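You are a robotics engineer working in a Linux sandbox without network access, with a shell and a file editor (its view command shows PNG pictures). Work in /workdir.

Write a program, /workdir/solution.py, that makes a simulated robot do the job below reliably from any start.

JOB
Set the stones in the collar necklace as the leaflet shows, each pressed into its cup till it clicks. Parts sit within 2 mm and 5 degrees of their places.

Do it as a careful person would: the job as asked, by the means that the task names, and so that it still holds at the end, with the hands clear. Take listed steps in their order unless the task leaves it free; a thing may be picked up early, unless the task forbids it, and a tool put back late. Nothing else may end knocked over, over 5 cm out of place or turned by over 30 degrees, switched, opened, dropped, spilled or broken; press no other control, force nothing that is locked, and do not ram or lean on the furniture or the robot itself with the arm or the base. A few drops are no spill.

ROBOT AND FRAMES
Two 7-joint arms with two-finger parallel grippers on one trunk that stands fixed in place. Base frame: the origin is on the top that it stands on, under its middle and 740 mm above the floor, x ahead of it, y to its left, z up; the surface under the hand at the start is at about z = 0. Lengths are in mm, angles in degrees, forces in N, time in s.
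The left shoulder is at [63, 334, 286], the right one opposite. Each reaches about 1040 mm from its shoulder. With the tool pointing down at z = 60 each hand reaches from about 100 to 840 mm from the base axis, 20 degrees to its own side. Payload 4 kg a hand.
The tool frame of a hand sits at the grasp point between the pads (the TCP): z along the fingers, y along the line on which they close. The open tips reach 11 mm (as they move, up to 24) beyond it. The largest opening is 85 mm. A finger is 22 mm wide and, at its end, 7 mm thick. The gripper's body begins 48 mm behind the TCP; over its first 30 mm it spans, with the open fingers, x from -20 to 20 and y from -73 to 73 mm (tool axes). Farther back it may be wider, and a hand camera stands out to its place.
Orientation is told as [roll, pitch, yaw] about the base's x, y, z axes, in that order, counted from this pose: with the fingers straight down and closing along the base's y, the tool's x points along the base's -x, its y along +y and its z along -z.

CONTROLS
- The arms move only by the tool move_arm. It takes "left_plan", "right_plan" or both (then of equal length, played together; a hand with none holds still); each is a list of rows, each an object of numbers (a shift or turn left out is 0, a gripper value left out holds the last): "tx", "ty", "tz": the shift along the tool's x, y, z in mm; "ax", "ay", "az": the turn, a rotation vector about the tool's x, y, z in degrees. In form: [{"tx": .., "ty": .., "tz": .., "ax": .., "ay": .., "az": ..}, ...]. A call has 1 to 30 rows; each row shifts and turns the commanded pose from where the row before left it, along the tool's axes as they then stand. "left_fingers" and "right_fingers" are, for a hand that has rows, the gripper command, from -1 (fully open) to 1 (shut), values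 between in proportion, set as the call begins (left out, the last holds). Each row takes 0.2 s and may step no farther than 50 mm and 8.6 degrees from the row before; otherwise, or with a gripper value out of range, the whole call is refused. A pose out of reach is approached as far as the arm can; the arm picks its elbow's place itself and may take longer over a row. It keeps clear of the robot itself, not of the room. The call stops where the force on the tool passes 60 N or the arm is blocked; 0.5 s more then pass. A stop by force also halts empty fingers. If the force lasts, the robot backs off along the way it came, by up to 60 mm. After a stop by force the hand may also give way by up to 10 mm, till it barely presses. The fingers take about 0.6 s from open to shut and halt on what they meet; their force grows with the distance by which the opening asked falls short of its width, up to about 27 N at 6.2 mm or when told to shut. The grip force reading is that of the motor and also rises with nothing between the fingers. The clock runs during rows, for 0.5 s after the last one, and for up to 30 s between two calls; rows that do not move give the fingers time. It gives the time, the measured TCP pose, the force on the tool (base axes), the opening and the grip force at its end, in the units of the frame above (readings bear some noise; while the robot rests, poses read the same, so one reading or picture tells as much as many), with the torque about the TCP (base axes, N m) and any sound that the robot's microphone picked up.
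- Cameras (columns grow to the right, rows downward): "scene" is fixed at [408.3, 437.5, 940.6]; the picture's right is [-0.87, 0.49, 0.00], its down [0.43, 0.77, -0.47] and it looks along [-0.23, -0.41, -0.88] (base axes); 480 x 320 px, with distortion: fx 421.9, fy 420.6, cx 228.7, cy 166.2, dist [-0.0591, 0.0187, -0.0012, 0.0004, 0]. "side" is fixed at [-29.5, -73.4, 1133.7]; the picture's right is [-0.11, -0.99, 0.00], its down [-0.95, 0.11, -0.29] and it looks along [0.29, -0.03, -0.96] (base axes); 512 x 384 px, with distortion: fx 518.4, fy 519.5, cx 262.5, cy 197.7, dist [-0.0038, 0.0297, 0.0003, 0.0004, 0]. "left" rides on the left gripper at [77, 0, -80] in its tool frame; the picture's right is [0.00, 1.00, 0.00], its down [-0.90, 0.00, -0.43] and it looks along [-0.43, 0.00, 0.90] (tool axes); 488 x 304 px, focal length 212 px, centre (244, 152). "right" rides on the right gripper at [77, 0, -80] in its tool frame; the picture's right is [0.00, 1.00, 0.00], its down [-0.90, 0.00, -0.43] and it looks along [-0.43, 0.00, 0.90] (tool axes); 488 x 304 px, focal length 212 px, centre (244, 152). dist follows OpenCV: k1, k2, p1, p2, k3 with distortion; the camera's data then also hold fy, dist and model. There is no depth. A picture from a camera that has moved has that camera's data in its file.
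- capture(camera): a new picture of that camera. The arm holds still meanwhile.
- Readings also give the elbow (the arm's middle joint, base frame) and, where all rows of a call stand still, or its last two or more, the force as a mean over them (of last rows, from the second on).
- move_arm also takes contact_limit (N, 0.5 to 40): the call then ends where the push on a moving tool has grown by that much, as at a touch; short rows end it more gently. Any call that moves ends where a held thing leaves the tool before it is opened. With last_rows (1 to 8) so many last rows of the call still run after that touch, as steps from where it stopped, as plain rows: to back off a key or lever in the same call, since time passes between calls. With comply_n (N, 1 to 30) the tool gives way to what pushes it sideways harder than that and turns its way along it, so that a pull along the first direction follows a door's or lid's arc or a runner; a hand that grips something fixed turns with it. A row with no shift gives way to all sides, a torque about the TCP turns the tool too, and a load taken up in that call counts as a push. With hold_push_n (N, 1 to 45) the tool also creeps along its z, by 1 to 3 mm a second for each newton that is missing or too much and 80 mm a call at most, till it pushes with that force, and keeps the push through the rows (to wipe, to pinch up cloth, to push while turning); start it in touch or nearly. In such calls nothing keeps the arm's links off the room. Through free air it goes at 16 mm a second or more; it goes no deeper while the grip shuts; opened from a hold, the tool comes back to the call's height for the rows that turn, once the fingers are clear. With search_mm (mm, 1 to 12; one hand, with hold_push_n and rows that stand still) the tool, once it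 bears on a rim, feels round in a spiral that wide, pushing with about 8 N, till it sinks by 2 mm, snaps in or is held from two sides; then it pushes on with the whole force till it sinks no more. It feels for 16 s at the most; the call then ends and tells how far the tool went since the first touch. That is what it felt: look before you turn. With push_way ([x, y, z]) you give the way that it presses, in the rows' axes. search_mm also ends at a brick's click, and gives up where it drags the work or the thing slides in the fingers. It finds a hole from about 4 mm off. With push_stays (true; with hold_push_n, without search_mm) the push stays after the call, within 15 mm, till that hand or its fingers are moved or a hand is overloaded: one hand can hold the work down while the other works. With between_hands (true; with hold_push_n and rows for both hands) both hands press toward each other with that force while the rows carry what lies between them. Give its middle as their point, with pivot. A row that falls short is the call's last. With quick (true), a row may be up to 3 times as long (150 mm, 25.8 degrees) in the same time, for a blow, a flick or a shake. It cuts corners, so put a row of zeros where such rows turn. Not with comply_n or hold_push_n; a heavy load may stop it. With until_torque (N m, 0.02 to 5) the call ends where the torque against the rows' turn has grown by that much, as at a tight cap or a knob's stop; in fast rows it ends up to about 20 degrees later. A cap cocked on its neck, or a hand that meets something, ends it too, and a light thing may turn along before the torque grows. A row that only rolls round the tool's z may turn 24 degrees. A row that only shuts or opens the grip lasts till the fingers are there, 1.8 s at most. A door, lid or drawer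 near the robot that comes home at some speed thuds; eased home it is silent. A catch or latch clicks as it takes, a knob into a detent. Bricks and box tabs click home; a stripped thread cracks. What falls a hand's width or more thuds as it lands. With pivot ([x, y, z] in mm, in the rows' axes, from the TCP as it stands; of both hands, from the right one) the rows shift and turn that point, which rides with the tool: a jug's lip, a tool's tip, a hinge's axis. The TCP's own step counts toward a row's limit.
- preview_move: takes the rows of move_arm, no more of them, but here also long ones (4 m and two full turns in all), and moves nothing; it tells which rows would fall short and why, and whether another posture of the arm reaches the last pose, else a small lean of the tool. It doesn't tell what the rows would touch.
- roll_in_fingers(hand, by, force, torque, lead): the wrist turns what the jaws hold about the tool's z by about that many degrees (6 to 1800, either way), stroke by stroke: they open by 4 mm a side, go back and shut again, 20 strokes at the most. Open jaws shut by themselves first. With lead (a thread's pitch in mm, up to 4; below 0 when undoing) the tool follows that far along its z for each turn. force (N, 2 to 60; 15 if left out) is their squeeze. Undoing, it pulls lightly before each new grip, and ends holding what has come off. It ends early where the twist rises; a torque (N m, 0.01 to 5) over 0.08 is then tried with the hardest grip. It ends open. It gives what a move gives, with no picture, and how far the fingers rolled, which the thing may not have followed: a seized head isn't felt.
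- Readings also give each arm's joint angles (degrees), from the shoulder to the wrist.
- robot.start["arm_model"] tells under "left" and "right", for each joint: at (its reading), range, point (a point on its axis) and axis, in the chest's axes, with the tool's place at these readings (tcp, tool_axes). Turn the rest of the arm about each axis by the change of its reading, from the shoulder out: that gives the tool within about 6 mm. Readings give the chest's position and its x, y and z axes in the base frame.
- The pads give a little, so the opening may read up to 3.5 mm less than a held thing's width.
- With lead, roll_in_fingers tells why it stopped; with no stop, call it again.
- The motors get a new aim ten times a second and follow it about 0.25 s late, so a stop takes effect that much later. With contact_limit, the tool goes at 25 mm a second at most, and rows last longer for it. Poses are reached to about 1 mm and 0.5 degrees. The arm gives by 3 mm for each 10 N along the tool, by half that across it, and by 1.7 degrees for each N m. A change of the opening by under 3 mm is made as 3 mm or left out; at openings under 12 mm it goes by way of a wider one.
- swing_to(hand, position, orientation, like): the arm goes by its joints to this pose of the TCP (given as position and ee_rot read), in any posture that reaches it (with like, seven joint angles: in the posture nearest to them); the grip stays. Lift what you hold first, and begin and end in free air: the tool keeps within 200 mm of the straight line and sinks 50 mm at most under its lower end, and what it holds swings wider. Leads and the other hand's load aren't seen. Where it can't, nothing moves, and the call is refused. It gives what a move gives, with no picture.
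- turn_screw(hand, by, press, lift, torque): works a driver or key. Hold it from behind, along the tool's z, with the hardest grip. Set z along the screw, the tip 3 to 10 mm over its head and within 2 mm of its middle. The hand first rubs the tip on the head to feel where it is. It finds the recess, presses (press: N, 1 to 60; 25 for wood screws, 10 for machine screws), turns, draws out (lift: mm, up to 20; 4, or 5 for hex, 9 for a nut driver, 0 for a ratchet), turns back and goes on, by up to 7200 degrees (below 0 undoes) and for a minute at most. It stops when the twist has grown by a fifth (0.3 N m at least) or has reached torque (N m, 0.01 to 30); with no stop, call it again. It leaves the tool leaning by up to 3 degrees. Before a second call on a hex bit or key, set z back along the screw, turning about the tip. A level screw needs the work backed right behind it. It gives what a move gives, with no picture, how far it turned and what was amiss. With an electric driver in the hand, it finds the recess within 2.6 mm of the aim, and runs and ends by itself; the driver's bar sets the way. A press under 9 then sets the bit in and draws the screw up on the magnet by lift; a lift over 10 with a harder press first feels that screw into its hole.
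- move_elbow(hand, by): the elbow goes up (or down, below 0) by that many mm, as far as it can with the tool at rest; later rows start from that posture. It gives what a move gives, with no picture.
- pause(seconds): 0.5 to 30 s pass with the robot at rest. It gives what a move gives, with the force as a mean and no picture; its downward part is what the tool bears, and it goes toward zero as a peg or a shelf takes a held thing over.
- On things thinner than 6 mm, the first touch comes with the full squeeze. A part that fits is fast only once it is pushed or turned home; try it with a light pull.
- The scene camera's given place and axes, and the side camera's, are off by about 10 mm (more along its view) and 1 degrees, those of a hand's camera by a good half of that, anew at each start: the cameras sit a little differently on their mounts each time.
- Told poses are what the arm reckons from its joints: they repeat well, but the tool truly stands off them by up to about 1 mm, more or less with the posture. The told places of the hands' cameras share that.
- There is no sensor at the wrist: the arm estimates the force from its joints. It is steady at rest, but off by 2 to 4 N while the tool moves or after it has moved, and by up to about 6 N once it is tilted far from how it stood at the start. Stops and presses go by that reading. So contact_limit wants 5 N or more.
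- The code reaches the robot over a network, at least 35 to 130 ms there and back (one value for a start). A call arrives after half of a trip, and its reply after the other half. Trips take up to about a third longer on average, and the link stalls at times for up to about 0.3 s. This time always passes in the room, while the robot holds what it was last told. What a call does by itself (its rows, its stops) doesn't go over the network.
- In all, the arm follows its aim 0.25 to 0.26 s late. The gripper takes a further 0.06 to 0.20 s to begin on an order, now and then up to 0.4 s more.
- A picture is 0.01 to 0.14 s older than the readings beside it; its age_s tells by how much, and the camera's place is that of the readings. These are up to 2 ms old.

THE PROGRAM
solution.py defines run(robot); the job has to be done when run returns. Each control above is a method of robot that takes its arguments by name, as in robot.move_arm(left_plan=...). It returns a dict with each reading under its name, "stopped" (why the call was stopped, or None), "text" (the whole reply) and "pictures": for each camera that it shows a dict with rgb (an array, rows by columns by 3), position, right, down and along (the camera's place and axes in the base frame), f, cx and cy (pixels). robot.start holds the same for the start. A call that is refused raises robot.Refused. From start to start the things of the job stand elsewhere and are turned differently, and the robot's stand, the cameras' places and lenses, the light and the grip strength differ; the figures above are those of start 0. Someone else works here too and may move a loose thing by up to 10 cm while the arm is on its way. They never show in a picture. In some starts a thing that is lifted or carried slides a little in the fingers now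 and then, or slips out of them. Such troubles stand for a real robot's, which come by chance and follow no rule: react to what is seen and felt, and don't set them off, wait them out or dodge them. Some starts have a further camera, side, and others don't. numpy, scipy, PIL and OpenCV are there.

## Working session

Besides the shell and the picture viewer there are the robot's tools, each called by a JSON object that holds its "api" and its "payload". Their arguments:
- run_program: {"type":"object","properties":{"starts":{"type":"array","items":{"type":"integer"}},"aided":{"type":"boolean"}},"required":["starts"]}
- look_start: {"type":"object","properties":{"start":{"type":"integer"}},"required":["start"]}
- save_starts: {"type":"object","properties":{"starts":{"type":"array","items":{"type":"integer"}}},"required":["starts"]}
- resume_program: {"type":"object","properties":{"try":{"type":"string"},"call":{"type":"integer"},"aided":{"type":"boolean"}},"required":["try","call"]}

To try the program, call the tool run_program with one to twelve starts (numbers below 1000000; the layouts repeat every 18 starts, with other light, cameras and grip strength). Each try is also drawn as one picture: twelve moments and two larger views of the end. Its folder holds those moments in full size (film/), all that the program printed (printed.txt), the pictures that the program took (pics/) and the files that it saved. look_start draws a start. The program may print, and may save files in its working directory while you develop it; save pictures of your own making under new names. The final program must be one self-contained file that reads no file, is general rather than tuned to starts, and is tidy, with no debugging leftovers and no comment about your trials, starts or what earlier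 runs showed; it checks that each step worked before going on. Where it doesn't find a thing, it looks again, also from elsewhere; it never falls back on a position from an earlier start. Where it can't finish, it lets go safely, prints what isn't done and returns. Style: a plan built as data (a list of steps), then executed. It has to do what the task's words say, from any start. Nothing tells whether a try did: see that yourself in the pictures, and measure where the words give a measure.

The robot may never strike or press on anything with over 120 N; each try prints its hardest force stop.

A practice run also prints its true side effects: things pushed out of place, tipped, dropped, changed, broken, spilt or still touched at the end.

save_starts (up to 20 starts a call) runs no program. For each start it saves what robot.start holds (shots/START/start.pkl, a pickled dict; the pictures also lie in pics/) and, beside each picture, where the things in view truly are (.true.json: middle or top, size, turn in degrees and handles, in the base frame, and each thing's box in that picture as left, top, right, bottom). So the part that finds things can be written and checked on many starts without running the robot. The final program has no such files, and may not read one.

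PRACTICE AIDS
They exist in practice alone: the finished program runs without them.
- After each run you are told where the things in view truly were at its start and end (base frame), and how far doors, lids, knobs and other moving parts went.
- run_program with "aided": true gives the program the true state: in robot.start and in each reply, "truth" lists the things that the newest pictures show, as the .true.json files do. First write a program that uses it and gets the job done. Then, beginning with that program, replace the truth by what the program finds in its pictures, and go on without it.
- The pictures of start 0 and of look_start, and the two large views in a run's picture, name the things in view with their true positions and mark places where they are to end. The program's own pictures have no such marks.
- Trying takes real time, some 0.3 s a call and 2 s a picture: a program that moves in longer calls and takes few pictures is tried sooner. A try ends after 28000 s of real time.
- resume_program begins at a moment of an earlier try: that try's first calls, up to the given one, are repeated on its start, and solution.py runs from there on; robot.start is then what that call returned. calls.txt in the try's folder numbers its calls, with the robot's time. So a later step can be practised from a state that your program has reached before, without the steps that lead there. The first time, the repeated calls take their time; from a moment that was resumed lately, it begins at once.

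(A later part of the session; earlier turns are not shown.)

{"api": "run_program", "payload": {"starts": [142,143,144,145,146,147,500002,612341,720000,83341,264242,999993]}}

```text
start 142: the program ran to its end; ended at 645 s after 482 calls; force stops 0; side effects: none; picture: runs/036_start142/film.png
truly, at the start (base frame, mm): pearl stone middle [230.0, 149.0, 16.0], turned 22.0 degrees; round stone middle [99.0, -249.0, 6.0], turned 150.0 degrees; pearl stone middle [329.0, 225.0, 16.0], turned -33.0 degrees; round stone middle [232.0, -304.0, 16.0], turned 166.0 degrees; pearl stone middle [323.0, 263.0, 6.0], turned 51.0 degrees; round stone middle [233.0, -429.0, 16.0], turned -31.0 degrees; pearl stone middle [160.0, 252.0, 6.0], turned 108.0 degrees; oval stone middle [179.0, 154.0, 6.0], turned 36.0 degrees; square stone middle [145.0, 24.0, 6.0], turned 107.0 degrees; oval stone middle [287.0, -377.0, 16.0], turned -124.0 degrees; oval stone middle [287.0, -429.0, 16.0], turned -131.0 degrees; square stone middle [144.0, 80.0, 6.0], turned 66.0 degrees; oval stone middle [233.0, -377.0, 16.0], turned -145.0 degrees; hexagon stone middle [207.0, 23.0, 16.0], turned 66.0 degrees; teardrop stone middle [288.0, -273.0, 16.0], turned -88.0 degrees; polishing cloth middle [368.0, -625.0, 18.0], its own corners [[276.0, -570.0, 11.0], [274.0, -638.0, 8.0], [445.0, -659.0, 1.0], [460.0, -559.0, 2.0]], 27% lying open
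truly, at the end (base frame, mm): pearl stone middle [333.0, -147.0, 30.0], turned -7.0 degrees; round stone middle [349.0, -172.0, 30.0], turned 150.0 degrees; pearl stone middle [333.0, -89.0, 30.0], turned -59.0 degrees; round stone middle [328.0, -118.0, 30.0], turned 180.0 degrees; pearl stone middle [374.0, -189.0, 30.0], turned 5.0 degrees; round stone middle [349.0, -64.0, 30.0], turned -90.0 degrees; pearl stone middle [374.0, -47.0, 30.0], turned 77.0 degrees; oval stone middle [344.0, -206.0, 30.0], turned 90.0 degrees; square stone middle [316.0, -176.0, 30.0], turned 91.0 degrees; oval stone middle [301.0, -98.0, 30.0], turned -90.0 degrees; oval stone middle [344.0, -31.0, 30.0], turned -89.0 degrees; square stone middle [316.0, -60.0, 30.0], turned 90.0 degrees; oval stone middle [300.0, -139.0, 30.0], turned 91.0 degrees; hexagon stone middle [272.0, -118.0, 30.0], turned 90.0 degrees; teardrop stone middle [235.0, -118.0, 30.0], turned -90.0 degrees; collar necklace middle [344.0, -118.0, 25.0], turned -90.0 degrees
Trouble at "step 4, set oval": the stone doesn't lie as it did.
All stones are set.

start 143: the program ran to its end; ended at 687 s after 501 calls; force stops 0; side effects: none; picture: runs/036_start143/film.png
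truly, at the start (base frame, mm): pearl stone middle [335.0, 269.0, 6.0], turned -98.0 degrees; round stone middle [156.0, -326.0, 6.0], turned -17.0 degrees; pearl stone middle [326.0, 149.0, 16.0], turned -49.0 degrees; round stone middle [148.0, -273.0, 6.0], turned 26.0 degrees; pearl stone middle [236.0, 48.0, 16.0], turned -53.0 degrees; round stone middle [233.0, -429.0, 16.0], turned -31.0 degrees; pearl stone middle [161.0, 149.0, 6.0], turned 46.0 degrees; oval stone middle [150.0, 96.0, 6.0], turned 100.0 degrees; square stone middle [188.0, 272.0, 6.0], turned -22.0 degrees; oval stone middle [287.0, -377.0, 16.0], turned -124.0 degrees; oval stone middle [287.0, -429.0, 16.0], turned -131.0 degrees; square stone middle [319.0, 213.0, 16.0], turned -22.0 degrees; oval stone middle [233.0, -377.0, 16.0], turned -145.0 degrees; hexagon stone middle [173.0, 49.0, 6.0], turned -82.0 degrees; teardrop stone middle [288.0, -273.0, 16.0], turned -88.0 degrees; necklace leaflet middle [607.0, -160.0, 133.0], turned -89.0 degrees
truly, at the end (base frame, mm): pearl stone middle [376.0, -45.0, 30.0], turned -125.0 degrees; round stone middle [351.0, -171.0, 30.0], turned -61.0 degrees; pearl stone middle [336.0, -87.0, 30.0], turned -82.0 degrees; round stone middle [330.0, -116.0, 30.0], turned 119.0 degrees; pearl stone middle [335.0, -146.0, 30.0], turned -98.0 degrees; round stone middle [352.0, -62.0, 30.0], turned -90.0 degrees; pearl stone middle [376.0, -188.0, 30.0], turned -11.0 degrees; oval stone middle [303.0, -137.0, 30.0], turned 90.0 degrees; square stone middle [318.0, -58.0, 30.0], turned 0.0 degrees; oval stone middle [303.0, -96.0, 30.0], turned -91.0 degrees; oval stone middle [347.0, -29.0, 30.0], turned -92.0 degrees; square stone middle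 [318.0, -175.0, 30.0], turned 0.0 degrees; oval stone middle [346.0, -204.0, 30.0], turned 90.0 degrees; hexagon stone middle [274.0, -116.0, 30.0], turned -90.0 degrees; teardrop stone middle [238.0, -116.0, 30.0], turned -90.0 degrees; collar necklace middle [346.0, -116.0, 25.0], turned -90.0 degrees
Trouble at "step 2, set pearl": stopped in row 14 (right hand): the held thing left the tool; the commanded pose is now the measured one.
All stones are set.

start 144: the program ran to its end; ended at 602 s after 466 calls; force stops 0; side effects: none; picture: runs/036_start144/film.png
truly, at the start (base frame, mm): pearl stone middle [94.0, 49.0, 6.0], turned -49.0 degrees; round stone middle [107.0, -223.0, 6.0], turned 11.0 degrees; pearl stone middle [262.0, 86.0, 16.0], turned 54.0 degrees; round stone middle [218.0, -336.0, 16.0], turned 81.0 degrees; pearl stone middle [259.0, 272.0, 6.0], turned 171.0 degrees; round stone middle [183.0, -429.0, 16.0], turned -31.0 degrees; pearl stone middle [114.0, 2.0, 6.0], turned 76.0 degrees; oval stone middle [199.0, 210.0, 16.0], turned 41.0 degrees; square stone middle [244.0, 162.0, 16.0], turned -60.0 degrees; oval stone middle [237.0, -377.0, 16.0], turned -124.0 degrees; oval stone middle [237.0, -429.0, 16.0], turned -131.0 degrees; square stone middle [255.0, 34.0, 16.0], turned -123.0 degrees; oval stone middle [183.0, -377.0, 16.0], turned -145.0 degrees; hexagon stone middle [284.0, 145.0, 16.0], turned -83.0 degrees; teardrop stone middle [238.0, -273.0, 16.0], turned -88.0 degrees; necklace leaflet middle [575.0, -53.0, 133.0], turned -93.0 degrees
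truly, at the end (base frame, mm): pearl stone middle [324.0, -187.0, 30.0], turned -113.0 degrees; round stone middle [278.0, -116.0, 30.0], turned 91.0 degrees; pearl stone middle [284.0, -86.0, 30.0], turned 26.0 degrees; round stone middle [300.0, -170.0, 30.0], turned 119.0 degrees; pearl stone middle [325.0, -45.0, 30.0], turned 143.0 degrees; round stone middle [300.0, -62.0, 30.0], turned -60.0 degrees; pearl stone middle [284.0, -145.0, 30.0], turned 50.0 degrees; oval stone middle [294.0, -203.0, 30.0], turned 91.0 degrees; square stone middle [267.0, -57.0, 30.0], turned -90.0 degrees; oval stone middle [251.0, -136.0, 30.0], turned 87.0 degrees; oval stone middle [295.0, -28.0, 30.0], turned 89.0 degrees; square stone middle [266.0, -174.0, 30.0], turned -180.0 degrees; oval stone middle [251.0, -95.0, 30.0], turned -92.0 degrees; hexagon stone middle [222.0, -115.0, 30.0], turned -90.0 degrees; teardrop stone middle [186.0, -115.0, 30.0], turned -90.0 degrees; collar necklace middle [295.0, -116.0, 25.0], turned -90.0 degrees
Trouble at "step 3, set round": stopped in row 9 (left hand): the arm was blocked (arm near the robot's body); the commanded pose is now the measured one.
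All stones are set.

start 145: the program ran to its end; ended at 742 s after 529 calls; force stops 0; side effects: none; picture: runs/036_start145/film.png
truly, at the start (base frame, mm): pearl stone middle [142.0, 237.0, 6.0], turned 88.0 degrees; round stone middle [135.0, -259.0, 6.0], turned -120.0 degrees; pearl stone middle [238.0, 157.0, 16.0], turned 21.0 degrees; round stone middle [211.0, -272.0, 16.0], turned -52.0 degrees; pearl stone middle [214.0, 112.0, 16.0], turned -90.0 degrees; round stone middle [233.0, -429.0, 16.0], turned -31.0 degrees; pearl stone middle [207.0, 49.0, 16.0], turned -22.0 degrees; oval stone middle [226.0, 254.0, 6.0], turned 57.0 degrees; square stone middle [283.0, 273.0, 6.0], turned 130.0 degrees; oval stone middle [287.0, -377.0, 16.0], turned -124.0 degrees; oval stone middle [287.0, -429.0, 16.0], turned -131.0 degrees; square stone middle [168.0, 46.0, 6.0], turned 107.0 degrees; oval stone middle [233.0, -377.0, 16.0], turned -145.0 degrees; hexagon stone middle [133.0, 127.0, 6.0], turned 62.0 degrees; teardrop stone middle [288.0, -273.0, 16.0], turned -88.0 degrees; necklace leaflet middle [601.0, -122.0, 133.0], turned -89.0 degrees
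truly, at the end (base frame, mm): pearl stone middle [375.0, -45.0, 30.0], turned 42.0 degrees; round stone middle [351.0, -171.0, 30.0], turned 179.0 degrees; pearl stone middle [375.0, -188.0, 30.0], turned -6.0 degrees; round stone middle [329.0, -117.0, 30.0], turned -30.0 degrees; pearl stone middle [335.0, -87.0, 30.0], turned -118.0 degrees; round stone middle [351.0, -62.0, 30.0], turned -91.0 degrees; pearl stone middle [335.0, -146.0, 30.0], turned -70.0 degrees; oval stone middle [345.0, -29.0, 30.0], turned 93.0 degrees; square stone middle [317.0, -58.0, 30.0], turned -180.0 degrees; oval stone middle [302.0, -137.0, 30.0], turned -87.0 degrees; oval stone middle [346.0, -204.0, 30.0], turned -90.0 degrees; square stone middle [317.0, -175.0, 30.0], turned 90.0 degrees; oval stone middle [302.0, -96.0, 30.0], turned 90.0 degrees; hexagon stone middle [273.0, -117.0, 30.0], turned 30.0 degrees; teardrop stone middle [237.0, -117.0, 30.0], turned -90.0 degrees; collar necklace middle [345.0, -117.0, 25.0], turned -90.0 degrees
All stones are set.

start 146: the program ran to its end; ended at 741 s after 570 calls; force stops 0; side effects: none; picture: runs/036_start146/film.png
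truly, at the start (base frame, mm): pearl stone middle [225.0, 227.0, 16.0], turned 72.0 degrees; round stone middle [218.0, -300.0, 16.0], turned 168.0 degrees; pearl stone middle [178.0, 277.0, 6.0], turned 28.0 degrees; round stone middle [106.0, -249.0, 6.0], turned 176.0 degrees; pearl stone middle [180.0, 244.0, 6.0], turned -81.0 degrees; round stone middle [233.0, -429.0, 16.0], turned -31.0 degrees; pearl stone middle [136.0, 35.0, 6.0], turned 51.0 degrees; oval stone middle [306.0, 275.0, 6.0], turned 143.0 degrees; square stone middle [179.0, 122.0, 6.0], turned 42.0 degrees; oval stone middle [287.0, -377.0, 16.0], turned -124.0 degrees; oval stone middle [287.0, -429.0, 16.0], turned -131.0 degrees; square stone middle [156.0, 106.0, 6.0], turned 81.0 degrees; oval stone middle [233.0, -377.0, 16.0], turned -145.0 degrees; hexagon stone middle [274.0, 210.0, 16.0], turned -117.0 degrees; teardrop stone middle [288.0, -273.0, 16.0], turned -88.0 degrees; polishing cloth middle [368.0, -625.0, 18.0], its own corners [[276.0, -570.0, 11.0], [274.0, -638.0, 8.0], [445.0, -659.0, 1.0], [460.0, -559.0, 2.0]], 27% lying open
truly, at the end (base frame, mm): pearl stone middle [334.0, -89.0, 30.0], turned 29.0 degrees; round stone middle [328.0, -118.0, 30.0], turned 120.0 degrees; pearl stone middle [374.0, -47.0, 30.0], turned -22.0 degrees; round stone middle [350.0, -173.0, 30.0], turned -150.0 degrees; pearl stone middle [375.0, -190.0, 30.0], turned -144.0 degrees; round stone middle [350.0, -64.0, 30.0], turned -91.0 degrees; pearl stone middle [334.0, -148.0, 30.0], turned 2.0 degrees; oval stone middle [345.0, -31.0, 30.0], turned 90.0 degrees; square stone middle [316.0, -60.0, 30.0], turned 91.0 degrees; oval stone middle [301.0, -139.0, 30.0], turned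 -90.0 degrees; oval stone middle [345.0, -206.0, 30.0], turned -89.0 degrees; square stone middle [317.0, -177.0, 30.0], turned 90.0 degrees; oval stone middle [301.0, -98.0, 30.0], turned 91.0 degrees; hexagon stone middle [272.0, -119.0, 30.0], turned -150.0 degrees; teardrop stone middle [236.0, -119.0, 30.0], turned -90.0 degrees; collar necklace middle [345.0, -118.0, 25.0], turned -90.0 degrees
Trouble at "step 4, set oval": the stone didn't snap in and was taken out.
Trouble at "step 6, set hexagon": the stone doesn't lie as it did.
All stones are set.

start 147: the program ran to its end; ended at 661 s after 495 calls; force stops 0; side effects: none; picture: runs/036_start147/film.png
truly, at the start (base frame, mm): pearl stone middle [234.0, 262.0, 6.0], turned 155.0 degrees; round stone middle [246.0, -301.0, 16.0], turned 7.0 degrees; pearl stone middle [171.0, 210.0, 6.0], turned 91.0 degrees; round stone middle [168.0, -256.0, 6.0], turned 117.0 degrees; pearl stone middle [175.0, -5.0, 6.0], turned -173.0 degrees; round stone middle [233.0, -429.0, 16.0], turned -31.0 degrees; pearl stone middle [259.0, 219.0, 16.0], turned 171.0 degrees; oval stone middle [244.0, 146.0, 16.0], turned -107.0 degrees; square stone middle [136.0, 75.0, 6.0], turned -105.0 degrees; oval stone middle [287.0, -377.0, 16.0], turned -124.0 degrees; oval stone middle [287.0, -429.0, 16.0], turned -131.0 degrees; square stone middle [162.0, 147.0, 6.0], turned 137.0 degrees; oval stone middle [233.0, -377.0, 16.0], turned -145.0 degrees; hexagon stone middle [250.0, 73.0, 16.0], turned -60.0 degrees; teardrop stone middle [288.0, -273.0, 16.0], turned -88.0 degrees; polishing cloth middle [368.0, -625.0, 18.0], its own corners [[276.0, -570.0, 11.0], [274.0, -638.0, 8.0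], [445.0, -659.0, 1.0], [460.0, -559.0, 2.0]], 27% lying open
truly, at the end (base frame, mm): pearl stone middle [372.0, -47.0, 30.0], turned 112.0 degrees; round stone middle [326.0, -118.0, 30.0], turned 30.0 degrees; pearl stone middle [372.0, -189.0, 30.0], turned 32.0 degrees; round stone middle [348.0, -172.0, 30.0], turned 150.0 degrees; pearl stone middle [332.0, -147.0, 30.0], turned 156.0 degrees; round stone middle [348.0, -64.0, 30.0], turned -91.0 degrees; pearl stone middle [332.0, -89.0, 30.0], turned 142.0 degrees; oval stone middle [299.0, -139.0, 30.0], turned -90.0 degrees; square stone middle [314.0, -176.0, 30.0], turned 180.0 degrees; oval stone middle [299.0, -98.0, 30.0], turned -91.0 degrees; oval stone middle [343.0, -31.0, 30.0], turned -90.0 degrees; square stone middle [314.0, -60.0, 30.0], turned 179.0 degrees; oval stone middle [343.0, -206.0, 30.0], turned 90.0 degrees; hexagon stone middle [270.0, -118.0, 30.0], turned -150.0 degrees; teardrop stone middle [234.0, -118.0, 30.0], turned -89.0 degrees; collar necklace middle [343.0, -118.0, 25.0], turned -90.0 degrees
Trouble at "step 6, set hexagon": stopped in row 9 (left hand): the held thing left the tool; the commanded pose is now the measured one.
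All stones are set.

start 500002: the program ran to its end; ended at 639 s after 477 calls; force stops 0; side effects: none; picture: runs/036_start500002/film.png
truly, at the start (base frame, mm): pearl stone middle [230.0, 149.0, 16.0], turned 22.0 degrees; round stone middle [99.0, -249.0, 6.0], turned 150.0 degrees; pearl stone middle [329.0, 225.0, 16.0], turned -33.0 degrees; round stone middle [232.0, -304.0, 16.0], turned 166.0 degrees; pearl stone middle [323.0, 263.0, 6.0], turned 51.0 degrees; round stone middle [233.0, -429.0, 16.0], turned -31.0 degrees; pearl stone middle [160.0, 252.0, 6.0], turned 108.0 degrees; oval stone middle [179.0, 154.0, 6.0], turned 36.0 degrees; square stone middle [145.0, 24.0, 6.0], turned 107.0 degrees; oval stone middle [287.0, -377.0, 16.0], turned -124.0 degrees; oval stone middle [287.0, -429.0, 16.0], turned -131.0 degrees; square stone middle [144.0, 80.0, 6.0], turned 66.0 degrees; oval stone middle [233.0, -377.0, 16.0], turned -145.0 degrees; hexagon stone middle [207.0, 23.0, 16.0], turned 66.0 degrees; teardrop stone middle [288.0, -273.0, 16.0], turned -88.0 degrees; polishing cloth middle [368.0, -625.0, 18.0], its own corners [[276.0, -570.0, 11.0], [274.0, -638.0, 8.0], [445.0, -659.0, 1.0], [460.0, -559.0, 2.0]], 27% lying open
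truly, at the end (base frame, mm): pearl stone middle [334.0, -147.0, 30.0], turned -10.0 degrees; round stone middle [350.0, -172.0, 30.0], turned 180.0 degrees; pearl stone middle [334.0, -89.0, 30.0], turned -63.0 degrees; round stone middle [328.0, -118.0, 30.0], turned -180.0 degrees; pearl stone middle [374.0, -189.0, 30.0], turned -5.0 degrees; round stone middle [350.0, -64.0, 30.0], turned -89.0 degrees; pearl stone middle [374.0, -47.0, 30.0], turned 81.0 degrees; oval stone middle [344.0, -206.0, 30.0], turned 91.0 degrees; square stone middle [316.0, -176.0, 30.0], turned 90.0 degrees; oval stone middle [301.0, -138.0, 30.0], turned -90.0 degrees; oval stone middle [345.0, -30.0, 30.0], turned -91.0 degrees; square stone middle [316.0, -60.0, 30.0], turned 90.0 degrees; oval stone middle [301.0, -97.0, 30.0], turned 91.0 degrees; hexagon stone middle [272.0, -118.0, 30.0], turned 91.0 degrees; teardrop stone middle [236.0, -118.0, 30.0], turned -90.0 degrees; collar necklace middle [345.0, -118.0, 25.0], turned -90.0 degrees
Trouble at "step 2, set pearl": the stone doesn't lie as it did.
All stones are set.

start 612341: the program ran to its end; ended at 677 s after 494 calls; force stops 0; side effects: none; picture: runs/036_start612341/film.png
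truly, at the start (base frame, mm): pearl stone middle [335.0, 269.0, 6.0], turned -98.0 degrees; round stone middle [156.0, -326.0, 6.0], turned -17.0 degrees; pearl stone middle [326.0, 149.0, 16.0], turned -49.0 degrees; round stone middle [148.0, -273.0, 6.0], turned 26.0 degrees; pearl stone middle [236.0, 48.0, 16.0], turned -53.0 degrees; round stone middle [233.0, -429.0, 16.0], turned -31.0 degrees; pearl stone middle [161.0, 149.0, 6.0], turned 46.0 degrees; oval stone middle [150.0, 96.0, 6.0], turned 100.0 degrees; square stone middle [188.0, 272.0, 6.0], turned -22.0 degrees; oval stone middle [287.0, -377.0, 16.0], turned -124.0 degrees; oval stone middle [287.0, -429.0, 16.0], turned -131.0 degrees; square stone middle [319.0, 213.0, 16.0], turned -22.0 degrees; oval stone middle [233.0, -377.0, 16.0], turned -145.0 degrees; hexagon stone middle [173.0, 49.0, 6.0], turned -82.0 degrees; teardrop stone middle [288.0, -273.0, 16.0], turned -88.0 degrees; necklace leaflet middle [607.0, -160.0, 133.0], turned -89.0 degrees
truly, at the end (base frame, mm): pearl stone middle [376.0, -46.0, 30.0], turned -111.0 degrees; round stone middle [352.0, -172.0, 30.0], turned 0.0 degrees; pearl stone middle [336.0, -89.0, 30.0], turned -77.0 degrees; round stone middle [330.0, -118.0, 30.0], turned 119.0 degrees; pearl stone middle [336.0, -147.0, 30.0], turned -89.0 degrees; round stone middle [352.0, -64.0, 30.0], turned -90.0 degrees; pearl stone middle [377.0, -189.0, 30.0], turned -1.0 degrees; oval stone middle [303.0, -138.0, 30.0], turned 92.0 degrees; square stone middle [318.0, -60.0, 30.0], turned 0.0 degrees; oval stone middle [303.0, -98.0, 30.0], turned -89.0 degrees; oval stone middle [347.0, -30.0, 30.0], turned -91.0 degrees; square stone middle [319.0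, -176.0, 30.0], turned 1.0 degrees; oval stone middle [347.0, -205.0, 30.0], turned 90.0 degrees; hexagon stone middle [274.0, -118.0, 30.0], turned -90.0 degrees; teardrop stone middle [238.0, -118.0, 30.0], turned -89.0 degrees; collar necklace middle [347.0, -118.0, 25.0], turned -90.0 degrees
All stones are set.

start 720000: the program ran to its end; ended at 602 s after 464 calls; force stops 0; side effects: none; picture: runs/036_start720000/film.png
truly, at the start (base frame, mm): pearl stone middle [94.0, 49.0, 6.0], turned -49.0 degrees; round stone middle [107.0, -223.0, 6.0], turned 11.0 degrees; pearl stone middle [262.0, 86.0, 16.0], turned 54.0 degrees; round stone middle [218.0, -336.0, 16.0], turned 81.0 degrees; pearl stone middle [259.0, 272.0, 6.0], turned 171.0 degrees; round stone middle [183.0, -429.0, 16.0], turned -31.0 degrees; pearl stone middle [114.0, 2.0, 6.0], turned 76.0 degrees; oval stone middle [199.0, 210.0, 16.0], turned 41.0 degrees; square stone middle [244.0, 162.0, 16.0], turned -60.0 degrees; oval stone middle [237.0, -377.0, 16.0], turned -124.0 degrees; oval stone middle [237.0, -429.0, 16.0], turned -131.0 degrees; square stone middle [255.0, 34.0, 16.0], turned -123.0 degrees; oval stone middle [183.0, -377.0, 16.0], turned -145.0 degrees; hexagon stone middle [284.0, 145.0, 16.0], turned -83.0 degrees; teardrop stone middle [238.0, -273.0, 16.0], turned -88.0 degrees; necklace leaflet middle [575.0, -53.0, 133.0], turned -93.0 degrees
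truly, at the end (base frame, mm): pearl stone middle [324.0, -190.0, 30.0], turned -94.0 degrees; round stone middle [299.0, -173.0, 30.0], turned -30.0 degrees; pearl stone middle [283.0, -89.0, 30.0], turned 24.0 degrees; round stone middle [277.0, -118.0, 30.0], turned 89.0 degrees; pearl stone middle [324.0, -47.0, 30.0], turned 158.0 degrees; round stone middle [299.0, -64.0, 30.0], turned -60.0 degrees; pearl stone middle [283.0, -148.0, 30.0], turned 48.0 degrees; oval stone middle [294.0, -206.0, 30.0], turned 91.0 degrees; square stone middle [266.0, -60.0, 30.0], turned -91.0 degrees; oval stone middle [250.0, -139.0, 30.0], turned 89.0 degrees; oval stone middle [294.0, -31.0, 30.0], turned 90.0 degrees; square stone middle [266.0, -177.0, 30.0], turned -179.0 degrees; oval stone middle [250.0, -98.0, 30.0], turned -90.0 degrees; hexagon stone middle [221.0, -118.0, 30.0], turned -150.0 degrees; teardrop stone middle [185.0, -119.0, 30.0], turned -89.0 degrees; collar necklace middle [294.0, -118.0, 25.0], turned -90.0 degrees
All stones are set.

start 83341: the program ran to its end; ended at 714 s after 537 calls; force stops 0; side effects: none; picture: runs/036_start83341/film.png
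truly, at the start (base frame, mm): pearl stone middle [142.0, 237.0, 6.0], turned 88.0 degrees; round stone middle [135.0, -259.0, 6.0], turned -120.0 degrees; pearl stone middle [238.0, 157.0, 16.0], turned 21.0 degrees; round stone middle [211.0, -272.0, 16.0], turned -52.0 degrees; pearl stone middle [214.0, 112.0, 16.0], turned -90.0 degrees; round stone middle [233.0, -429.0, 16.0], turned -31.0 degrees; pearl stone middle [207.0, 49.0, 16.0], turned -22.0 degrees; oval stone middle [226.0, 254.0, 6.0], turned 57.0 degrees; square stone middle [283.0, 273.0, 6.0], turned 130.0 degrees; oval stone middle [287.0, -377.0, 16.0], turned -124.0 degrees; oval stone middle [287.0, -429.0, 16.0], turned -131.0 degrees; square stone middle [168.0, 46.0, 6.0], turned 107.0 degrees; oval stone middle [233.0, -377.0, 16.0], turned -145.0 degrees; hexagon stone middle [133.0, 127.0, 6.0], turned 62.0 degrees; teardrop stone middle [288.0, -273.0, 16.0], turned -88.0 degrees; polishing cloth middle [368.0, -625.0, 18.0], its own corners [[276.0, -570.0, 11.0], [274.0, -638.0, 8.0], [445.0, -659.0, 1.0], [460.0, -559.0, 2.0]], 27% lying open
truly, at the end (base frame, mm): pearl stone middle [375.0, -46.0, 30.0], turned 46.0 degrees; round stone middle [351.0, -172.0, 30.0], turned 180.0 degrees; pearl stone middle [375.0, -189.0, 30.0], turned -9.0 degrees; round stone middle [329.0, -117.0, 30.0], turned 30.0 degrees; pearl stone middle [334.0, -88.0, 30.0], turned -132.0 degrees; round stone middle [351.0, -63.0, 30.0], turned -91.0 degrees; pearl stone middle [334.0, -147.0, 30.0], turned -51.0 degrees; oval stone middle [345.0, -30.0, 30.0], turned -90.0 degrees; square stone middle [317.0, -59.0, 30.0], turned 180.0 degrees; oval stone middle [302.0, -138.0, 30.0], turned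 -90.0 degrees; oval stone middle [345.0, -205.0, 30.0], turned -91.0 degrees; square stone middle [317.0, -176.0, 30.0], turned 90.0 degrees; oval stone middle [302.0, -97.0, 30.0], turned -90.0 degrees; hexagon stone middle [273.0, -117.0, 30.0], turned 30.0 degrees; teardrop stone middle [237.0, -117.0, 30.0], turned -90.0 degrees; collar necklace middle [345.0, -117.0, 25.0], turned -90.0 degrees
All stones are set.

start 264242: the program ran to its end; ended at 742 s after 551 calls; force stops 0; side effects: none; picture: runs/036_start264242/film.png
truly, at the start (base frame, mm): pearl stone middle [225.0, 227.0, 16.0], turned 72.0 degrees; round stone middle [218.0, -300.0, 16.0], turned 168.0 degrees; pearl stone middle [178.0, 277.0, 6.0], turned 28.0 degrees; round stone middle [106.0, -249.0, 6.0], turned 176.0 degrees; pearl stone middle [180.0, 244.0, 6.0], turned -81.0 degrees; round stone middle [233.0, -429.0, 16.0], turned -31.0 degrees; pearl stone middle [136.0, 35.0, 6.0], turned 51.0 degrees; oval stone middle [306.0, 275.0, 6.0], turned 143.0 degrees; square stone middle [179.0, 122.0, 6.0], turned 42.0 degrees; oval stone middle [287.0, -377.0, 16.0], turned -124.0 degrees; oval stone middle [287.0, -429.0, 16.0], turned -131.0 degrees; square stone middle [156.0, 106.0, 6.0], turned 81.0 degrees; oval stone middle [233.0, -377.0, 16.0], turned -145.0 degrees; hexagon stone middle [274.0, 210.0, 16.0], turned -117.0 degrees; teardrop stone middle [288.0, -273.0, 16.0], turned -88.0 degrees; polishing cloth middle [368.0, -625.0, 18.0], its own corners [[276.0, -570.0, 11.0], [274.0, -638.0, 8.0], [445.0, -659.0, 1.0], [460.0, -559.0, 2.0]], 27% lying open
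truly, at the end (base frame, mm): pearl stone middle [333.0, -89.0, 30.0], turned 29.0 degrees; round stone middle [328.0, -118.0, 30.0], turned -180.0 degrees; pearl stone middle [374.0, -47.0, 30.0], turned 2.0 degrees; round stone middle [349.0, -172.0, 30.0], turned -180.0 degrees; pearl stone middle [374.0, -189.0, 30.0], turned -127.0 degrees; round stone middle [350.0, -64.0, 30.0], turned -89.0 degrees; pearl stone middle [333.0, -147.0, 30.0], turned 3.0 degrees; oval stone middle [344.0, -30.0, 30.0], turned 90.0 degrees; square stone middle [316.0, -60.0, 30.0], turned 90.0 degrees; oval stone middle [301.0, -138.0, 30.0], turned -90.0 degrees; oval stone middle [344.0, -206.0, 30.0], turned -89.0 degrees; square stone middle [316.0, -176.0, 30.0], turned 91.0 degrees; oval stone middle [301.0, -97.0, 30.0], turned 91.0 degrees; hexagon stone middle [272.0, -118.0, 30.0], turned -150.0 degrees; teardrop stone middle [235.0, -118.0, 30.0], turned -90.0 degrees; collar necklace middle [344.0, -118.0, 25.0], turned -90.0 degrees
Trouble at "step 5, set square": the stone doesn't lie as it did.
All stones are set.

start 999993: the program ran to its end; ended at 682 s after 508 calls; force stops 0; side effects: none; picture: runs/036_start999993/film.png
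truly, at the start (base frame, mm): pearl stone middle [234.0, 262.0, 6.0], turned 155.0 degrees; round stone middle [246.0, -301.0, 16.0], turned 7.0 degrees; pearl stone middle [171.0, 210.0, 6.0], turned 91.0 degrees; round stone middle [168.0, -256.0, 6.0], turned 117.0 degrees; pearl stone middle [175.0, -5.0, 6.0], turned -173.0 degrees; round stone middle [233.0, -429.0, 16.0], turned -31.0 degrees; pearl stone middle [259.0, 219.0, 16.0], turned 171.0 degrees; oval stone middle [244.0, 146.0, 16.0], turned -107.0 degrees; square stone middle [136.0, 75.0, 6.0], turned -105.0 degrees; oval stone middle [287.0, -377.0, 16.0], turned -124.0 degrees; oval stone middle [287.0, -429.0, 16.0], turned -131.0 degrees; square stone middle [162.0, 147.0, 6.0], turned 137.0 degrees; oval stone middle [233.0, -377.0, 16.0], turned -145.0 degrees; hexagon stone middle [250.0, 73.0, 16.0], turned -60.0 degrees; teardrop stone middle [288.0, -273.0, 16.0], turned -88.0 degrees; polishing cloth middle [368.0, -625.0, 18.0], its own corners [[276.0, -570.0, 11.0], [274.0, -638.0, 8.0], [445.0, -659.0, 1.0], [460.0, -559.0, 2.0]], 27% lying open
truly, at the end (base frame, mm): pearl stone middle [373.0, -49.0, 30.0], turned 116.0 degrees; round stone middle [328.0, -120.0, 30.0], turned 30.0 degrees; pearl stone middle [374.0, -191.0, 30.0], turned 33.0 degrees; round stone middle [350.0, -174.0, 30.0], turned 150.0 degrees; pearl stone middle [333.0, -149.0, 30.0], turned 155.0 degrees; round stone middle [349.0, -66.0, 30.0], turned -90.0 degrees; pearl stone middle [333.0, -91.0, 30.0], turned 142.0 degrees; oval stone middle [301.0, -141.0, 30.0], turned -89.0 degrees; square stone middle [316.0, -178.0, 30.0], turned -180.0 degrees; oval stone middle [345.0, -208.0, 30.0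], turned -89.0 degrees; oval stone middle [344.0, -32.0, 30.0], turned -90.0 degrees; square stone middle [315.0, -62.0, 30.0], turned -179.0 degrees; oval stone middle [300.0, -100.0, 30.0], turned 93.0 degrees; hexagon stone middle [272.0, -120.0, 30.0], turned -90.0 degrees; teardrop stone middle [235.0, -121.0, 30.0], turned -90.0 degrees; collar necklace middle [344.0, -120.0, 25.0], turned -90.0 degrees
Trouble at "step 2, set pearl": stopped in row 16 (right hand): the held thing left the tool; the commanded pose is now the measured one.
All stones are set.
```

View /workdir/runs/036_start999993/film.png

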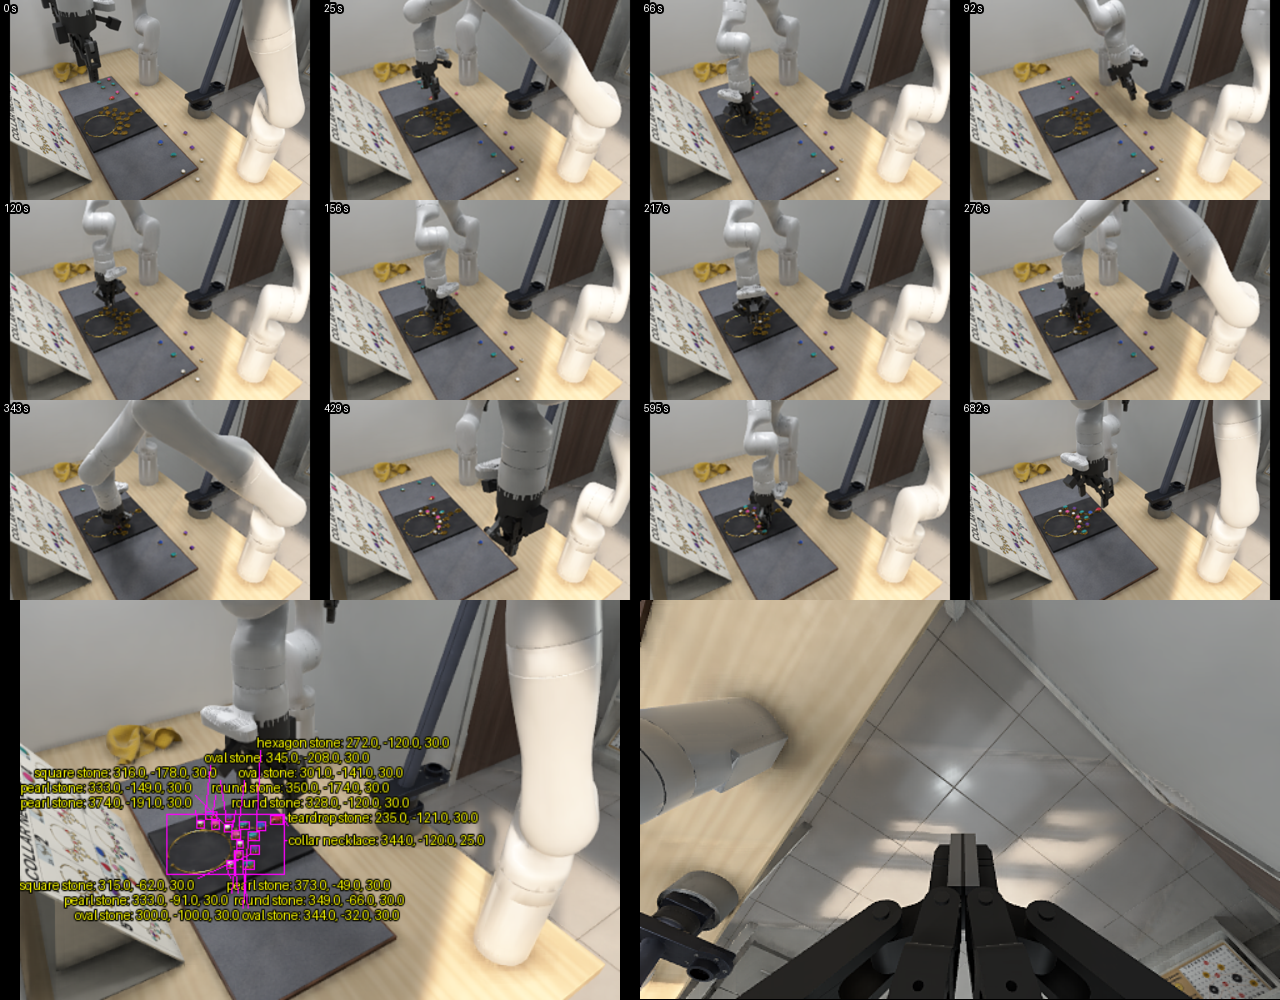

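```bash
cd /workdir; cmp solution.py dev/solution_035.py && echo same; cat runs/03[56]_*/printed.txt | sed 's/^Trouble at "[^"]*": //; s/row [0-9]* ([a-z]* hand)/row N/' | sort | uniq -c | sort -rn; grep -l "left the tool" runs/03[56]_*/printed.txt | wc -l
```

```text
same
     24 All stones are set.
      7 stopped in row N: the held thing left the tool; the commanded pose is now the measured one.
      6 the stone doesn't lie as it did.
      2 the stone didn't snap in and was taken out.
      1 stopped in row N: the arm was blocked (arm near the robot's body); the commanded pose is now the measured one.
7
```

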